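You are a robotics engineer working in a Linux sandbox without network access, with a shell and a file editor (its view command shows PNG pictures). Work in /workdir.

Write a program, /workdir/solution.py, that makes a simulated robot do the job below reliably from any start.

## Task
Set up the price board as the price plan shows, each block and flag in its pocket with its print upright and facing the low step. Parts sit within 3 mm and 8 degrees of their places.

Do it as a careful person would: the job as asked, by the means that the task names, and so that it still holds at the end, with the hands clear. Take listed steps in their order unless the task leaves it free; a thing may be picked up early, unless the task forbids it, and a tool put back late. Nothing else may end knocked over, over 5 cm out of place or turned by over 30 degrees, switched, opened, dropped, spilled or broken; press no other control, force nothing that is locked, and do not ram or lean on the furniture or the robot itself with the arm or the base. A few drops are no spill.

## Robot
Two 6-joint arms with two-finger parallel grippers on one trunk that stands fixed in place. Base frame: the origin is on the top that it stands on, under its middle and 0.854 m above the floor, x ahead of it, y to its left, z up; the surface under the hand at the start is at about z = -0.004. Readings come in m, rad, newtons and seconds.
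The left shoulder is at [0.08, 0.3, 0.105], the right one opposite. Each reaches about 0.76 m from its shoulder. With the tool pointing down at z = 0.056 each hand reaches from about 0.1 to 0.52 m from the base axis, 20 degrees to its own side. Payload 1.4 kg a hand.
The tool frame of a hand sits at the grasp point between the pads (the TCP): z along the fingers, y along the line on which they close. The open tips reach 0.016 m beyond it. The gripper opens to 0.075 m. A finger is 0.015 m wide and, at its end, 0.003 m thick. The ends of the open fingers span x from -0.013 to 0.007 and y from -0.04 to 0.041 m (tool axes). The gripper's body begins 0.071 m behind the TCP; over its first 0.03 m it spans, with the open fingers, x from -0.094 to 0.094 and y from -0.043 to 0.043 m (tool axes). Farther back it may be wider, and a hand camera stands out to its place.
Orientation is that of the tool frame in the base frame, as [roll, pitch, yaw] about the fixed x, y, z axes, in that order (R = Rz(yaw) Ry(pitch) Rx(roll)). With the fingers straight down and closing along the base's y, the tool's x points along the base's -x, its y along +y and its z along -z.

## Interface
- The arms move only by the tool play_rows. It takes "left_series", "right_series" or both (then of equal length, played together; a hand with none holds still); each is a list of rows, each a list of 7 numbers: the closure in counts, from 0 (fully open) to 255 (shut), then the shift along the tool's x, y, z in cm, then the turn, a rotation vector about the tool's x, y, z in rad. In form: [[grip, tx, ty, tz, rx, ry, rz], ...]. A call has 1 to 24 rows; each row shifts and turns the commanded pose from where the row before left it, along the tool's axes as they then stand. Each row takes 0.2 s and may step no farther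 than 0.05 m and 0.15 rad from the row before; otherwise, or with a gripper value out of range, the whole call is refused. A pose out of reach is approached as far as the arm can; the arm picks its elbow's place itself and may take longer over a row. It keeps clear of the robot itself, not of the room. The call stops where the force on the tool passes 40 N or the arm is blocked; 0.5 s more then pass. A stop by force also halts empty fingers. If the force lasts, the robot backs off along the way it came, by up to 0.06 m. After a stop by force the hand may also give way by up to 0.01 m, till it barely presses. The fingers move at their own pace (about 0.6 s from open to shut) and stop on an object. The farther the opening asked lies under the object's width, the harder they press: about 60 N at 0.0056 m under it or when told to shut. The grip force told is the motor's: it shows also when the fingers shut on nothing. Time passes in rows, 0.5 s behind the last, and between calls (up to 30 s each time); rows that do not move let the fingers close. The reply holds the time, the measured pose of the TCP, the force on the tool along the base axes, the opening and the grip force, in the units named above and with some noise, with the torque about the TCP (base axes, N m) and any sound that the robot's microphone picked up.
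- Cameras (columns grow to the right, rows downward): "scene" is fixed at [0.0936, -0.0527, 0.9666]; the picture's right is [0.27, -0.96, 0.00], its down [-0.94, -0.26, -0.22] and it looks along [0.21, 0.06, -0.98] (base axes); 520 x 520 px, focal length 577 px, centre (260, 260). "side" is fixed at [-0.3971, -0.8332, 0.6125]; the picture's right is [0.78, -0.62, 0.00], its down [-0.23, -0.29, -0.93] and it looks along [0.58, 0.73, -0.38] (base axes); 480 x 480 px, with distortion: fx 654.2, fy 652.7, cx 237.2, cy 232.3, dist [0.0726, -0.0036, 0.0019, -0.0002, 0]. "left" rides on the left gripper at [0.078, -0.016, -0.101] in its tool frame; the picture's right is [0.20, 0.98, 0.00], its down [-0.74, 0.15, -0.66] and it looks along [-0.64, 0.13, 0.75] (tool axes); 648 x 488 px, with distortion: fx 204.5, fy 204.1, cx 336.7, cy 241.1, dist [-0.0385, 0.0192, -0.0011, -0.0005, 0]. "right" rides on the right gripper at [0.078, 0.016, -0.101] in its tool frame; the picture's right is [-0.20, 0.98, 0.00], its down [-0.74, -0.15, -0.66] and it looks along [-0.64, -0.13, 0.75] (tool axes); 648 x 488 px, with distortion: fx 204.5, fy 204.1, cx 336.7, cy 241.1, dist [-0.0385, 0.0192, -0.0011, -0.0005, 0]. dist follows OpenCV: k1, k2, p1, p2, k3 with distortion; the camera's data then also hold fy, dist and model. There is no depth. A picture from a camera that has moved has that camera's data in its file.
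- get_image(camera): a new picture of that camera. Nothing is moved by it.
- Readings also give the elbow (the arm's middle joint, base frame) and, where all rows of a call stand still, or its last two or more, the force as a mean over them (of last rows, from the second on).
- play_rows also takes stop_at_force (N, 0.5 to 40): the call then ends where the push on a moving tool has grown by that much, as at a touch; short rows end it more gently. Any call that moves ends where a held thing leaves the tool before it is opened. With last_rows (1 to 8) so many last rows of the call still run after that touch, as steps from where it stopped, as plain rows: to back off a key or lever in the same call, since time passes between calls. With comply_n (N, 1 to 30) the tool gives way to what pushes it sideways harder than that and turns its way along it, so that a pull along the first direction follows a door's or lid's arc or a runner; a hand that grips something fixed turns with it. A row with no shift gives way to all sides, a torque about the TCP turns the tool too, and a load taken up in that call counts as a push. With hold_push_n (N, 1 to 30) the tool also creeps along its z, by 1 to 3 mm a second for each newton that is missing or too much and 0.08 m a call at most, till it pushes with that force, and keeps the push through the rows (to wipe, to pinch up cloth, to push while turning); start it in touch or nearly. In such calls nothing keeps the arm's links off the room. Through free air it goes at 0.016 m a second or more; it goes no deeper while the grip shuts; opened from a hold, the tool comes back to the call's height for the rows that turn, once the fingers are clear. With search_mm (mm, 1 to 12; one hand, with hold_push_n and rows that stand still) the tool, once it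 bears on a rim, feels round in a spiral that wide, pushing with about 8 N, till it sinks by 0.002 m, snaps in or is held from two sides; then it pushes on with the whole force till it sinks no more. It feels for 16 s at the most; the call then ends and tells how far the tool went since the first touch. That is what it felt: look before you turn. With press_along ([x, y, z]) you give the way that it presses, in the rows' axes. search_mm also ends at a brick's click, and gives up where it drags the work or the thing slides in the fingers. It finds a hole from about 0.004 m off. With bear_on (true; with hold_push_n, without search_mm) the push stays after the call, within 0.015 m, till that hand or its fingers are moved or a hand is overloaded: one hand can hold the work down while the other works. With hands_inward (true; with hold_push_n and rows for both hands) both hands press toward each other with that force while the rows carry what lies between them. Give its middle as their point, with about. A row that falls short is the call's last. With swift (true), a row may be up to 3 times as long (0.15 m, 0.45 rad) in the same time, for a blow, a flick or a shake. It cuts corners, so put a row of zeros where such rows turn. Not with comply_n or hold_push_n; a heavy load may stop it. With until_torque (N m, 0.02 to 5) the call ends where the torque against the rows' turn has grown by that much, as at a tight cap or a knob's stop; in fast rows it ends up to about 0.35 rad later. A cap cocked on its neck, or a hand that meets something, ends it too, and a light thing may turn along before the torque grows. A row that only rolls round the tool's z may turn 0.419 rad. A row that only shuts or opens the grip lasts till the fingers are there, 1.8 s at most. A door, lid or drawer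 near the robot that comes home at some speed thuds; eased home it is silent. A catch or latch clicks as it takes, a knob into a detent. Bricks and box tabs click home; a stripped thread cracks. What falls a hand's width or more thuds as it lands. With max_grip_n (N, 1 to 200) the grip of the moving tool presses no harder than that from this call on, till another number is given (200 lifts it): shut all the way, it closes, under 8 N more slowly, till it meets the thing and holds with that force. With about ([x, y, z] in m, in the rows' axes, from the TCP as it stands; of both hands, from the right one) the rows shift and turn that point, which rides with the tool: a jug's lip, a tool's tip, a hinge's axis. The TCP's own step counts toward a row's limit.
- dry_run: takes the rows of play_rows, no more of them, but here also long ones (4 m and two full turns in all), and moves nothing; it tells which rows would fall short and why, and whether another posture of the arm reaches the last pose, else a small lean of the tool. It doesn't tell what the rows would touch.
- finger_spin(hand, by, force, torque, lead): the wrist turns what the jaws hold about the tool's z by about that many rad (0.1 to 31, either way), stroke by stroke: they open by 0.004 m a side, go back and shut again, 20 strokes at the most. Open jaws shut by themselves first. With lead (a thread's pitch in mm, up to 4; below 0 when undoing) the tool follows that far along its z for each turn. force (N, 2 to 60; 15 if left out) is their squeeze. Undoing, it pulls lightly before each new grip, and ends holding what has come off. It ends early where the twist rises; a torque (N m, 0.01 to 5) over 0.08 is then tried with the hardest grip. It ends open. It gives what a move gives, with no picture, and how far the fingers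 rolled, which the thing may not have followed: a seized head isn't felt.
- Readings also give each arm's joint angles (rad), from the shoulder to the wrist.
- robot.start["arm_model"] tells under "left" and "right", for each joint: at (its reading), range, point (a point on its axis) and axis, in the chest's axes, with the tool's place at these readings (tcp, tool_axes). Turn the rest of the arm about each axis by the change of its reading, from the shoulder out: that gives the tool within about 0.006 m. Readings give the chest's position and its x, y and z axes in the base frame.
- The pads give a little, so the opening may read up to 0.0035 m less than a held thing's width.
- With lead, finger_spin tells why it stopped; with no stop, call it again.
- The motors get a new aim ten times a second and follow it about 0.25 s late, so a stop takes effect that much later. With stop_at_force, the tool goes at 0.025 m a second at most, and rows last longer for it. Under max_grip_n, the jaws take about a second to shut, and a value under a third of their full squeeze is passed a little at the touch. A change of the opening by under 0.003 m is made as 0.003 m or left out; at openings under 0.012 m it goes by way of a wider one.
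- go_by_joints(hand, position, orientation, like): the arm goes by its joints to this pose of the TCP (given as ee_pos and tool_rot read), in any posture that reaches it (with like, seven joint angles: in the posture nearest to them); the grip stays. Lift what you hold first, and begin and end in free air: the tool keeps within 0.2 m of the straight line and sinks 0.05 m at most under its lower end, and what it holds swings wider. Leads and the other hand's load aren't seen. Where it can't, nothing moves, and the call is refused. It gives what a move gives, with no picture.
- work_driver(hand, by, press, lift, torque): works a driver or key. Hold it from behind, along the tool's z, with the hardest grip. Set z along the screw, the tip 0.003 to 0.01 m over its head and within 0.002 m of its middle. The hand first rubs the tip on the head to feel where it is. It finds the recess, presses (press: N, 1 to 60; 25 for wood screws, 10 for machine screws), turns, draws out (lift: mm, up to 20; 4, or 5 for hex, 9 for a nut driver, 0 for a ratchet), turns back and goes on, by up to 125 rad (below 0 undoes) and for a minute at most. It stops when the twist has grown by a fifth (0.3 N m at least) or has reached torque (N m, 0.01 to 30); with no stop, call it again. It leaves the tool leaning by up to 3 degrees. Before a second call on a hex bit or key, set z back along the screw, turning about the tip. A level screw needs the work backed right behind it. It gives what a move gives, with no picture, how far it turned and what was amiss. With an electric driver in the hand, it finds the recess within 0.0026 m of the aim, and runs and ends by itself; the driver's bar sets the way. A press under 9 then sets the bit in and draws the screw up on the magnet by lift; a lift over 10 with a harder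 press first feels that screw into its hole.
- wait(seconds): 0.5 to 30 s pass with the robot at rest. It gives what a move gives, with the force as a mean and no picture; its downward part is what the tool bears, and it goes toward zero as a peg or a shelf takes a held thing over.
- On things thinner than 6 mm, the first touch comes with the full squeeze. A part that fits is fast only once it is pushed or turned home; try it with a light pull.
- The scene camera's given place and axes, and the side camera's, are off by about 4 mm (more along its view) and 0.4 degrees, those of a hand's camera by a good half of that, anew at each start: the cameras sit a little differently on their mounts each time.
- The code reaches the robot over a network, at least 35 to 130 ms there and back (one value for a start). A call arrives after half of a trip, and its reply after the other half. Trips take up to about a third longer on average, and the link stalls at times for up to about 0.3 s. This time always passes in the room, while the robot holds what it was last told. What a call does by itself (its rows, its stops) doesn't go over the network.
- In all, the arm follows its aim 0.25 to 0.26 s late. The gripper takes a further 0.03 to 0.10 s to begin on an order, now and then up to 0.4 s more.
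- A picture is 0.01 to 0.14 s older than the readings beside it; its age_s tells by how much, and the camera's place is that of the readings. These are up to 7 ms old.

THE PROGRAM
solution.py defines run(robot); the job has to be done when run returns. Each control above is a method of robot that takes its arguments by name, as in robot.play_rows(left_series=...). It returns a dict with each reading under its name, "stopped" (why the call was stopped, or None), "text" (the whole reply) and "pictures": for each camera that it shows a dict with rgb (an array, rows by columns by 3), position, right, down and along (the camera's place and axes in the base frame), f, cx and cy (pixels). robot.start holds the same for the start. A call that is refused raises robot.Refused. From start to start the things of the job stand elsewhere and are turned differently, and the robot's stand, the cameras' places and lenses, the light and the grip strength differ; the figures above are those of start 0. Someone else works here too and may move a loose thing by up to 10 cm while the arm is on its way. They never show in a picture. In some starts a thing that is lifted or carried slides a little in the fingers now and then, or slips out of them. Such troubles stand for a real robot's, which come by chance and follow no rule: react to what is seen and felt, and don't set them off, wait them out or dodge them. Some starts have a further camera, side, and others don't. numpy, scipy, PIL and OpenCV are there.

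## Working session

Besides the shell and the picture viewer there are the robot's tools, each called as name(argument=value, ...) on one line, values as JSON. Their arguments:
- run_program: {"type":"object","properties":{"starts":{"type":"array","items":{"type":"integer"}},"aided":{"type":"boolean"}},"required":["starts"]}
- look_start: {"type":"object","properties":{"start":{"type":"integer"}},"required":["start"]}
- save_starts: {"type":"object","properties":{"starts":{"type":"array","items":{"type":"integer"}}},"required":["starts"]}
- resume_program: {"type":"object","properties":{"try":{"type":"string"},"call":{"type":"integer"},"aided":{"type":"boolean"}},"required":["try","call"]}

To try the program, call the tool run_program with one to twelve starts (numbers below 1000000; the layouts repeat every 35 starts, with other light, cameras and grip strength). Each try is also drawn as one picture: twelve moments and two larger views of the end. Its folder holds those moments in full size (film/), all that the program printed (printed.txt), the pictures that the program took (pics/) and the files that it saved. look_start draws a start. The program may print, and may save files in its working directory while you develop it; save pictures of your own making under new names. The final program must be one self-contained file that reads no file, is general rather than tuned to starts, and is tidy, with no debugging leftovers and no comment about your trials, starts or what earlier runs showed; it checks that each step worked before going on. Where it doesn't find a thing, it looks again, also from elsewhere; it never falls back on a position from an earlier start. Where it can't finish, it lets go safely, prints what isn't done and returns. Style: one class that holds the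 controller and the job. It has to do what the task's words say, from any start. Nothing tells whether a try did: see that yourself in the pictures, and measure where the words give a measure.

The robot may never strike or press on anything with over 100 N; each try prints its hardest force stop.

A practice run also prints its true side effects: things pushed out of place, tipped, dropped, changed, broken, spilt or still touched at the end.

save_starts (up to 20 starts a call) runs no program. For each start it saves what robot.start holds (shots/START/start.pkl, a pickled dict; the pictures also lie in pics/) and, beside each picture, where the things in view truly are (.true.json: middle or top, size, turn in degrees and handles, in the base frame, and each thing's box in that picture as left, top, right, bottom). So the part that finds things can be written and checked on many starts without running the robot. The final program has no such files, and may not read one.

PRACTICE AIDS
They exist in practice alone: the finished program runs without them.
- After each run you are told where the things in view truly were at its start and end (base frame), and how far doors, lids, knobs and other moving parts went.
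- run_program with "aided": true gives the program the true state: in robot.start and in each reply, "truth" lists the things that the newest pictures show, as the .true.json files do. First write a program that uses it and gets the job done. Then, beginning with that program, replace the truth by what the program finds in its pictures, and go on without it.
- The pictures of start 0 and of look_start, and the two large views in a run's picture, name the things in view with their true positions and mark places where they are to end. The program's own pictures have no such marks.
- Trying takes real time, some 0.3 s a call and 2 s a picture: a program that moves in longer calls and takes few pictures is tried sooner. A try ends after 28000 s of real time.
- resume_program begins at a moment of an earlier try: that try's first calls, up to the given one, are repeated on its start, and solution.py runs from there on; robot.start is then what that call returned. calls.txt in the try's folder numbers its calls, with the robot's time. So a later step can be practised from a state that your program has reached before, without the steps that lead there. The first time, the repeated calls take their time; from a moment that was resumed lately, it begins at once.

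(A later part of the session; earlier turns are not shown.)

View /workdir/tmp/m0.png

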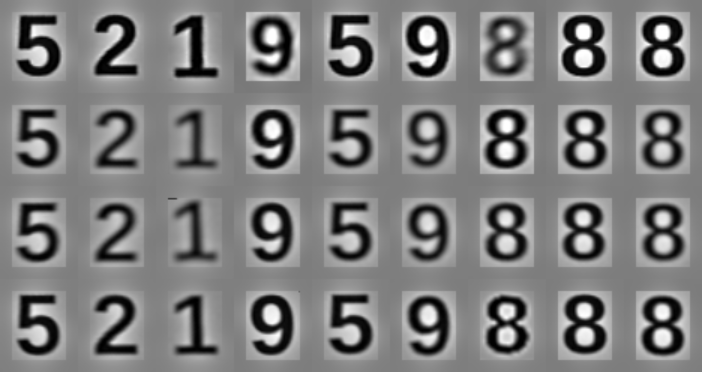

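```bash
cd /workdir && cat build.sh && wc -l src/*.py && cat src/a_head.py src/b_const.py src/c_geom.py
```

```text
#!/bin/bash
# usage: build.sh [exp file]  -> dev build ; no arg -> final build
cd /workdir
if [ -n "$1" ]; then cat src/[a-x]_*.py src/z_dev.py $1 | sed 's/print("miss"/note("miss"/' > solution.py; else cat src/[a-y]_*.py > solution.py; fi
python3 -m py_compile solution.py && wc -l solution.py
   21 src/a_head.py
   49 src/b_const.py
  376 src/c_geom.py
  537 src/d_see.py
  165 src/e_move.py
   67 src/f_plan.py
  126 src/g_handle.py
  181 src/h_job.py
    4 src/y_run.py
   70 src/z_dev.py
 1596 total
"""Sets up the price board as the price plan shows.

Lengths are in mm and angles in degrees. The world frame lies in the middle of the tray's floor:
x to the right, y away from the robot, z up. A part's frame has x along its print, its printed
front toward -y and its top toward +z. Poses are 4 x 4 matrices.

Each picture is placed in the world by fitting the edges of the tray and the board to it.
That tells where a hand truly is, whatever its motors read. Parts, loose or held, are fitted
the same way and told apart by comparing their print with the plan's.
"""
import itertools
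from types import SimpleNamespace as Record

import cv2
import numpy as np
from numpy.linalg import inv, norm
from scipy.sparse.csgraph import shortest_path
from scipy.spatial import ConvexHull
from scipy.spatial.distance import cdist
from scipy.spatial.transform import Rotation

# The tray, the board and the parts.
TRAY = np.array([500.0, 330.0])
TRAY_RIM, TABLE = 4.5, -6.0  # heights over the tray's floor
TRAY_HEIGHT = 6.0  # of its floor in the base frame, roughly
BOARD = np.array([212.0, 176.0])
STEPS = [(-64, 48, 18), (-16, 48, 26), (32, 48, 34), (72, 32, 42)]  # middle, depth, height
POCKETS = ([("name", -66, step) for step in (2, 1, 0)]  # kind, x, step; in the order of work
           + [("number", x, step) for x in (18, 50, 82) for step in (2, 1, 0)]
           + [("flag", x, 3) for x in (-50, 50)])
POCKET_PLAY = 1.6
POCKET_DEPTH = {"number": 8.0, "name": 8.0, "flag": 12.0}
TOLERANCE = (3.0, 6.0)  # of a seated part's place and turn
SIZES = {"number": (22, 26, 26), "name": (60, 26, 26), "flag": (40, 12, 38)}
# Where a plan's tile is printed on its part: middle, upward direction and width.
PRINTS = {"number": [((0, 0, 13), (0, 1, 0), 18.9), ((0, -13, 3.8), (0, 0, 1), 14.6)],
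          "name": [((0, 0, 13), (0, 1, 0), 57.6), ((0, -13, 4.2), (0, 0, 1), 55.0)],
          "flag": [((0, -6, 6.3), (0, 0, 1), 43.0)]}
TILES = {"number": (33, 41), "name": (84, 41), "flag": (58, 32)}  # their sizes on the plan
PLAN_FOOT, PLAN_LEAN = 178.0, 26.0  # the plan leans back from behind the tray
# Kept clear beside the tray, by middle and size: the scale's pan and front, and the goods.
KEEP_OUT = [((-420, 195, 44), (320, 280, 100)), ((-420, 15, 37), (320, 80, 86)),
            ((420, 0, 5), (320, 400, 24))]

# Colours: hue, its spread, least and most saturation, least brightness.
COLOURS = {
    "any": (0, 360, -1.0, 2.0, 20), "green": (140, 35, 0.14, 1.0, 8),
    "wood": (24, 14, 0.2, 0.88, 15), "cream": (48, 19, 0.08, 0.6, 22),
    "blue": (217, 22, 0.5, 1.0, 20), "red": (359, 12, 0.6, 1.0, 25),
    "orange": (23, 11, 0.81, 1.0, 35), "yellow": (50, 12, 0.66, 1.0, 35),
    "pink": (330, 20, 0.25, 1.0, 35)}
KINDS = {"blue": "name", "red": "name", "orange": "name", "yellow": "flag", "pink": "flag",
         "cream": "number"}

# The hand in the tool frame. For a finger, y counts outward from its pad.
FINGER_OUTLINE = np.array([(7, 21.2, -45), (7, 7.1, -11), (7, 2.5, 15.2), (7, 0, 15.2),
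                           (-5.3, 0, 15.2), (-22, 0, -5), (-41, 1.7, -25)])
FINGER_SECTIONS = np.array([[(7, 0, 15.2), (7, 2.5, 15.2), (-5.3, 0, 15.2), (-5.3, 2.5, 15.2)],
                            [(7, 0, -11), (7, 7.1, -11), (-27.5, 0, -11), (-27.5, 5, -11)],
                            [(8, 3, -60), (8, 26, -60), (-88, 3, -60), (-88, 15, -60)]])
PINCH = 13.5  # how far beyond the TCP a block's middle is held
HAND_BALLS = np.array([(x, y, -85, 22) for x in (-78, -45, -12) for y in (-24, 0, 24)]
                      + [(-45, 0, z, 38) for z in (-115, -150, -185)] + [(35, 0, -118, 20)])
FULL_OPENING = 75.0

HOVER = 36.0  # how high over its goal a hand stops to look
REST = np.array([233.0, 400.0, 150.0])  # where the left hand waits, in the base frame
LOOKOUT = np.array([190.0, 175.0, 260.0])  # and where it overlooks the table
LEVEL_SPREAD = (3, 3, 1e-3, 1e-3, 1e-3, 8)  # how far a fit may move a part that lies flat
FREE_SPREAD = (5, 5, 5, 12, 12, 12)  # and one that leans

def among(thing, things):
    return any(thing is other for other in things)


def posed(axes, place=(0, 0, 0)):
    """The pose with these axes (columns) and this origin, or a stack of such poses."""
    pose = np.zeros(np.shape(axes)[:-2] + (4, 4))
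    pose[..., :3, :3], pose[..., :3, 3], pose[..., 3, 3] = axes, place, 1
    return pose


def frame(place=(0, 0, 0), turn=(0, 0, 0)):
    """The pose with this origin and rotation vector."""
    return posed(Rotation.from_rotvec(turn, degrees=True).as_matrix(), place)


def moved(pose, points):
    return np.asarray(points, float) @ pose[:3, :3].T + pose[:3, 3]


def nudged(pose, change):
    """The pose shifted along the outer axes and turned about its own origin."""
    turn = frame(turn=change[..., 3:])[..., :3, :3]
    return posed(turn @ pose[..., :3, :3], pose[..., :3, 3] + change[..., :3])


def change_between(start, end):
    """The change by which nudged leads from one pose to the other."""
    turn = Rotation.from_matrix(end[:3, :3] @ start[:3, :3].T).as_rotvec(degrees=True)
    return np.r_[end[:3, 3] - start[:3, 3], turn]


def apart(start, end):
    """The distance and the angle between two poses."""
    change = change_between(start, end)
    return norm(change[:3]), norm(change[3:])


def within(start, end, distance, angle):
    return bool(np.all(np.less(apart(start, end), (distance, angle))))


def raised(pose, height):
    return frame((0, 0, height)) @ pose


def corners(pose, size):
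    return moved(pose, np.array(list(itertools.product((-0.5, 0.5), repeat=3))) * size)


def foot(pose, size):
    """The height of a box's lowest corner."""
    return corners(pose, size)[:, 2].min()


def with_foot(pose, size, height):
    return raised(pose, height - foot(pose, size))


def levelled(pose):
    """The pose turned as little as possible to have one axis upright."""
    axis = pose[:3, np.abs(pose[2, :3]).argmax()]
    turn, _ = Rotation.align_vectors([(0, 0, np.sign(axis[2]))], [axis])
    return posed(turn.as_matrix() @ pose[:3, :3], pose[:3, 3])


def solid(points):
    """The planes that bound the convex hull of the points."""
    return np.unique(ConvexHull(points).equations.round(5), axis=0)


def box_solid(pose, size):
    return np.c_[np.r_[np.eye(3), -np.eye(3)], -np.r_[size, size] / 2] @ inv(pose)


def distance_to_box(points, pose, size):
    """Negative inside the box."""
    over = np.abs(moved(inv(pose), points)) - np.asarray(size) / 2
    return norm(np.maximum(over, 0), axis=-1) + np.minimum(over.max(-1), 0)


def hidden(points, eye, solids):
    """Which of the points lie behind one of the convex solids, seen from the eye."""
    covered = np.zeros(points.shape[:-1], bool)
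    for planes in solids:
        rate = (points - eye) @ planes[:, :3].T + 1e-9
        crossing = -(planes[:, :3] @ eye + planes[:, 3]) / rate
        enter = np.where(rate < 0, crossing, 0).max(-1)
        leave = np.where(rate > 0, crossing, 1).min(-1)
        covered |= np.maximum(enter, 0) < np.minimum(leave, 0.997) - 0.002
    return covered


def pixels(view, points, camera=None):
    """Where points fall in a picture; camera stands in for the picture's own pose."""
    local = moved(inv(view.pose if camera is None else camera), points)
    depth = np.maximum(local[..., 2], 0.2 * norm(local, axis=-1) + 1e-6)
    x, y = local[..., 0] / depth, local[..., 1] / depth
    k1, k2, p1, p2, k3 = view.dist
    r2 = x * x + y * y
    gain = 1 + r2 * (k1 + r2 * (k2 + r2 * k3))
    bent = np.stack([x * gain + 2 * p1 * x * y + p2 * (r2 + 2 * x * x),
                     y * gain + p1 * (r2 + 2 * y * y) + 2 * p2 * x * y], -1)
    bent = np.where((r2 < 5)[..., None], bent, 2 * np.stack([x, y], -1))
    return bent * np.diag(view.lens)[:2] + view.lens[:2, 2]


def on_level(view, spots, height):
    """The points at this height that these pixels show."""
    flat = cv2.undistortPoints(np.reshape(spots, (-1, 1, 2)).astype(float), view.lens, view.dist)[:, 0]
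    rays = np.c_[flat, np.ones(len(flat))] @ view.pose[:3, :3].T
    return view.pose[:3, 3] + rays * (height - view.pose[2, 3]) / np.minimum(rays[:, 2:], -1e-3)


def in_picture(view, spots, margin=3):
    return ((spots > margin) & (spots < np.array(view.rgb.shape[1::-1]) - 1 - margin)).all(-1)


def sample(view, spots):
    """The colours at a two-dimensional array of pixels."""
    colours = cv2.remap(view.rgb, spots.astype(np.float32), None, cv2.INTER_CUBIC,
                        borderMode=cv2.BORDER_REPLICATE)
    return np.maximum(colours, 0)


def likeness(rgb, colour):
    """How well each pixel fits a named colour, from 0 to 1."""
    hue, spread, least, most, dimmest = COLOURS[colour]
    h, s, v = cv2.split(cv2.cvtColor(np.ascontiguousarray(rgb, np.float32), cv2.COLOR_RGB2HSV))
    off = np.abs((h - hue + 180) % 360 - 180)
    margins = [(spread - off) / 6, (s - least) / 0.08, (most + 0.04 - s) / 0.08, 2 * (v / dimmest - 1)]
    return np.clip(np.min(margins, 0) + 0.5, 0, 1)


def make_view(picture):
    """A picture without its colour cast, with its lens and its given pose in the base frame."""
    rgb = picture["rgb"].astype(np.float32)
    some = rgb[::4, ::4].reshape(-1, 3)
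    some = some[(some.min(1) > 50) & (some.max(1) < 245)]
    shades = some / some.mean(1, keepdims=True)
    cast = np.ones(3, np.float32)
    for width in (0.25, 0.15, 0.1):
        grey = shades[np.ptp(shades / cast, axis=1) < width]
        if len(grey) > 100:
            cast = np.median(grey, 0)
    axes = Rotation.from_matrix(np.array([picture[k] for k in ("right", "down", "along")]).T)
    lens = np.array([[picture["f"], 0, picture["cx"]],
                     [0, picture.get("fy", picture["f"]), picture["cy"]], [0, 0, 1.0]])
    given = posed(axes.as_matrix(), 1000 * np.asarray(picture["position"]))
    return Record(rgb=rgb / cast, lens=lens, dist=np.array(picture.get("dist", np.zeros(5)), float),
                  given=given, pose=given, solids=[], found=[])


def edge(start, end, inner, colour, beyond, pitch):
    """Points along a straight edge with the colour on the side of the point inner.

    beyond tells what is on its other side: a colour, "other", "maybe other", "darker" or "same".
    """
    start, end = np.asarray(start, float), np.asarray(end, float)
    length = norm(end - start)
    along = (end - start) / length
    points = start + np.linspace(2, length - 2, max(int(length / pitch), 2))[:, None] * along
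    return [(point, along, inner, colour, beyond) for point in points]


def box_edges(pose, size, eye, colour, beyond="other", pitch=2.0, creases=False):
    """The outline of a box as seen from the eye, and if asked the edges within it."""
    half = np.asarray(size) / 2
    local_eye = moved(inv(pose), eye)
    found = []
    for axis, side_a, side_b in itertools.product(range(3), (-1, 1), (-1, 1)):
        a, b = (axis + 1) % 3, (axis + 2) % 3
        faces = int(side_a * local_eye[a] > half[a]) + int(side_b * local_eye[b] > half[b])
        if faces == 1 or (faces == 2 and creases):
            ends = np.zeros((2, 3))
            ends[:, axis], ends[:, a], ends[:, b] = (-1, 1), side_a, side_b
            found += edge(*moved(pose, ends * half), pose[:3, 3], colour,
                          beyond if faces == 1 else "same", pitch)
    return found


def find_edges(view, camera, edges, solids, reach):
    """Seeks each edge point that is in sight up to reach pixels across its edge."""
    points, along, inner, colours, beyond = (np.array(column) for column in zip(*edges))
    spots = pixels(view, points, camera)
    keep = in_picture(view, spots, 5) & ~hidden(points, camera[:3, 3], solids)
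    if not keep.any():
        return None
    points, spots, colours, beyond = points[keep], spots[keep], colours[keep], beyond[keep]
    along = along[keep]
    normal = (pixels(view, points + along, camera) - spots)[:, ::-1] * (1, -1)
    scale = norm(normal, axis=1) + 1e-9
    normal /= scale[:, None]
    inward = pixels(view, points + 0.01 * (inner[keep] - points), camera) - spots
    normal *= -np.sign((normal * inward).sum(1, keepdims=True))

    pad = 4
    steps = np.arange(-int(2 * reach) - pad, int(2 * reach) + pad + 1) / 2
    lines = spots[:, None] + steps[None, :, None] * normal[:, None]
    sideways = (normal[:, ::-1] * (1, -1))[:, None]
    profile = sum(sample(view, lines + k * sideways) for k in (-1, 0, 1)) / 3
    slope = norm(np.gradient(cv2.GaussianBlur(profile, (5, 1), 1.0), axis=1), axis=2)
    near, far = profile[:, :-2 * pad], profile[:, 2 * pad:]
    before, peak, after = (slope[:, pad + k:len(steps) - pad + k] for k in (-1, 0, 1))
    score = np.zeros(peak.shape)
    for colour, other in set(zip(colours, beyond)):
        rows = (colours == colour) & (beyond == other)
        if other == "darker":
            fits = np.clip(4 * (0.85 - far[rows].max(2) / (near[rows].max(2) + 1)), 0, 1)
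        elif other in ("other", "maybe other"):
            fits = 1 - (1 if other == "other" else 0.8) * likeness(far[rows], colour)
        else:
            fits = likeness(far[rows], colour if other == "same" else other)
        score[rows] = likeness(near[rows], colour) * fits
    score *= (peak >= before) & (peak > after) & in_picture(view, lines[:, pad:-pad])
    score *= np.clip(peak / (1.5 + 0.04 * near.max(2)) - 0.3, 0, 1)
    best = np.argmax(score * np.exp(-0.7 * (steps[pad:-pad] / reach) ** 2), 1)
    at = np.arange(len(best)), best
    bend = np.minimum(before[at] - 2 * peak[at] + after[at], -1e-6)
    offset = steps[pad + best] + 0.25 * np.clip((before[at] - after[at]) / bend, -1, 1)
    length = np.minimum(scale, 1.2)
    return Record(points=points, normal=normal, weight=length * np.sqrt(score[at]) * (score[at] > 0.1),
                  spots=spots + offset[:, None] * normal, outline=length * (beyond != "same"))


def fit_edges(view, camera_at, model, spread, reaches):
    """Finds the six numbers for which a model's edges lie on those of the picture.

    camera_at(numbers) is the camera's pose in the model's frame, and model(camera, reach) gives
    the edges and the solids that may hide them. The numbers are expected within spread of zero.
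    Also returns the share of the outline in sight that was found, and its count of points.
    """
    numbers, prior = np.zeros(6), np.diag(1 / np.square(spread))
    for reach in reaches:
        camera = camera_at(numbers)
        found = find_edges(view, camera, *model(camera, reach), reach)
        if found is None:
            return numbers, 0.0, 0

        def misses(guess):
            return ((pixels(view, found.points, camera_at(guess)) - found.spots) * found.normal).sum(1)

        start, first = numbers, misses(numbers)
        slopes = np.stack([(misses(numbers + 0.01 * unit) - first) / 0.01 for unit in np.eye(6)], 1)
        for scale in np.geomspace(reach / 2, max(reach / 8, 0.35), 6):
            miss = first + slopes @ (numbers - start)
            weight = found.weight / (1 + (miss / scale) ** 2) ** 1.5 / max(scale, 0.7) ** 2
            weighted = slopes.T * weight
            numbers = numbers - np.linalg.solve(weighted @ slopes + prior, weighted @ miss + prior @ numbers)
    match = (found.weight > 0) / (1 + misses(numbers) ** 4)
    return numbers, float(match @ found.outline / max(found.outline.sum(), 1)), np.count_nonzero(found.outline)


def ink_of(grey, blur, seen=True):
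    """How far each pixel's brightness lies from that around it, as a share of it."""
    weight = np.ones_like(grey) * seen
    around, total = (cv2.GaussianBlur(image, (0, 0), blur) for image in (grey * weight, weight))
    return weight * ((grey + 3) / (around / (total + 1e-6) + 3) - 1)


def correlation(a, b):
    a, b = a - a.mean(), b - b.mean()
    return float((a * b).sum() / (norm(a) * norm(b) + 1e-9))


def print_likeness(ink, other):
    """The best correlation of two prints under small shifts."""
    ink, other = (cv2.GaussianBlur(image, (0, 0), 2) for image in (ink, other))
    room = cv2.copyMakeBorder(ink, 8, 8, 4, 4, cv2.BORDER_REPLICATE)
    return float(cv2.matchTemplate(room, other, cv2.TM_CCOEFF_NORMED).max())


def blobs(mask, least_area):
    """The outlines of the patches of a mask, the largest first."""
    outlines, tree = cv2.findContours(mask.astype(np.uint8), cv2.RETR_CCOMP, cv2.CHAIN_APPROX_SIMPLE)
    outer = [line for k, line in enumerate(outlines) if tree[0, k, 3] < 0]
    return sorted((line for line in outer if cv2.contourArea(line) >= least_area),
                  key=cv2.contourArea, reverse=True)


def rectangle_pose(points, height):
    """The level pose of the smallest rectangle round the points, x along its long side."""
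    middle, (a, b), angle = cv2.minAreaRect(points[:, :2].astype(np.float32))
    return frame((*middle, height), (0, 0, angle if a > b else angle + 90))


def arm_angles(arm, tools):
    """The joint angles (rad) for a stack of tool poses in the base frame, and the wrist's axis."""
    wrist = tools[:, :3, 3] + tools[:, :3, :3] @ arm.wrist - arm.foot
    heading = np.arctan2(wrist[:, 1], wrist[:, 0])
    out = np.c_[np.cos(heading), np.sin(heading), 0 * heading]
    across = np.cross((0, 0, 1), out)
    sideways = (tools[:, :3, 2] * across).sum(1)
    link = tools[:, :3, 2] - across * sideways[:, None]
    link /= norm(link, axis=1, keepdims=True) + 1e-9
    axis = np.cross(link, across)
    upper, fore, short = arm.links
    joint = wrist - short * link
    ahead, up = (joint * out).sum(1) - arm.shoulder[0], joint[:, 2] - arm.shoulder[1]
    bend = np.arccos(np.clip((ahead ** 2 + up ** 2 - upper ** 2 - fore ** 2) / (2 * upper * fore), -1, 1))
    rise = np.arctan2(up, ahead) + np.arctan2(fore * np.sin(bend), upper + fore * np.cos(bend))
    pitch = np.arctan2((link * out).sum(1), -link[:, 2])
    roll = np.arctan2(-(tools[:, :3, 1] * axis).sum(1), -(tools[:, :3, 0] * axis).sum(1))
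    angles = np.c_[heading, -rise, bend, rise - bend - pitch, np.arcsin(np.clip(sideways, -1, 1)), roll]
    return angles * arm.signs + arm.zeros, axis


def make_arm(start, name):
    """An arm's measures, from the robot's description of it."""
    model, joints = start["arm_model"][name], [0, 1, 3, 4, 5, 6]
    points = 1000 * (np.array(model["point"])[joints] + start["chest position"])
    axes = np.array(model["axis"])[joints]
    tool = posed(np.transpose(model["tool_axes"]), 1000 * np.add(model["tcp"], start["chest position"]))
    wrist = points[5] + axes[5] * ((points[4] - points[5]) @ axes[5])
    shoulder = points[1] - points[0]
    arm = Record(foot=points[0], shoulder=(norm(shoulder[:2]), shoulder[2]),
                 links=norm(np.diff([*points[1:4], wrist], axis=0), axis=1),
                 wrist=moved(inv(tool), wrist), limits=np.array(model["range"])[joints],
                 signs=np.sign([axes[0, 2], 1, 1, 1, axes[4, 0], axes[5, 2]]), zeros=0)
    arm.zeros = np.array(model["at"])[joints] - arm_angles(arm, tool[None])[0][0]
    arm.limits[2, 0] = arm.zeros[2] + 0.25  # the elbow stays bent
    return arm


def quarter_turns():
    """The 24 poses into which a box can be turned by right angles, the unturned one first."""
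    turns = Rotation.create_group("O")
    return posed(turns.as_matrix().round()[np.argsort(turns.magnitude(), kind="stable")])


def grasp_choices(size):
    """Tool poses in a part's frame, with the width that each closes on and what it costs."""
    spins = frame(turn=np.outer(np.arange(0, 360, 5), (0, 1, 0)))
    sides = frame(turn=[(0, 0, 0), (0, 0, 180), (0, 0, 90), (0, 0, -90), (90, 0, 0), (-90, 0, 0)])
    turns = np.tile((sides[:, None] @ spins).reshape(-1, 4, 4), (2, 1, 1))
    shallow = np.repeat((0, 1), len(turns) // 2)
    surface = (np.divide(size, 2) / (np.abs(turns[:, :3, 2]) + 1e-9)).min(1)
    back = PINCH + np.maximum(surface - 13, 0) + 2.5 * shallow
    widths = np.abs(turns[:, :3, 1]) @ size
    return Record(tools=turns @ posed(np.tile(np.eye(3), (len(turns), 1, 1)), np.outer(back, (0, 0, -1))),
                  widths=widths, costs=0.1 * shallow + 0.02 * np.maximum(widths - 30, 0))


def finger_points():
    """Points on the outer face and the edges of a finger."""
    shares = np.linspace(0, 1, 4)[:, None, None]
    sections = np.concatenate([a + shares * (b - a) for a, b in zip(FINGER_SECTIONS, FINGER_SECTIONS[1:])])
    face = sections[:, 1] + shares * (sections[:, 3] - sections[:, 1])
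    return np.unique(np.r_[face.reshape(-1, 3), sections[:, 2]], axis=0)


def drift_terms(poses):
    """How twelve errors of an arm's stand and tool show at each pose, and a key to its nearness."""
    axes, places = poses[:, :3, :3], poses[:, :3, 3]
    terms = np.zeros((len(poses), 6, 12))
    terms[:, :, :6] = np.diag([6, 6, 6, 1, 1, 1])
    terms[:, :3, 3:6] = np.radians(np.cross(places[:, None], np.eye(3)))
    terms[:, :3, 6:9], terms[:, 3:, 9:] = 8 * axes, 3 * axes
    return terms, np.c_[places / 200, axes.reshape(-1, 9) / 1.5]


def nearness(keys, others):
    distance = np.sqrt(3) * cdist(keys, others)
    return (1 + distance) * np.exp(-distance)


SHEET = frame((0, PLAN_FOOT, 0), (90 - PLAN_LEAN, 0, 0))
PIVOT = frame((0, 0, 2 * PINCH))  # about where a held part's foot is, in the tool frame
TURNS = quarter_turns()
SPINS = frame(turn=np.outer(range(0, 360, 45), (0, 0, 1)))
LEANS = np.array([(0, 0, 3, *(angle * spin[:3, 0])) for angle in (18, 40) for spin in SPINS])
SLIDES = np.array(list(itertools.product(np.arange(-12, 13, 1.5), [0], (-4, 0, 4, 8), [0], range(-30, 31, 15), [0])))
LATTICE = np.array(list(itertools.product(np.linspace(-0.5, 0.5, 5), repeat=3)))
GRASPS = {kind: grasp_choices(size) for kind, size in SIZES.items()}
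FINGER_POINTS = finger_points()
```

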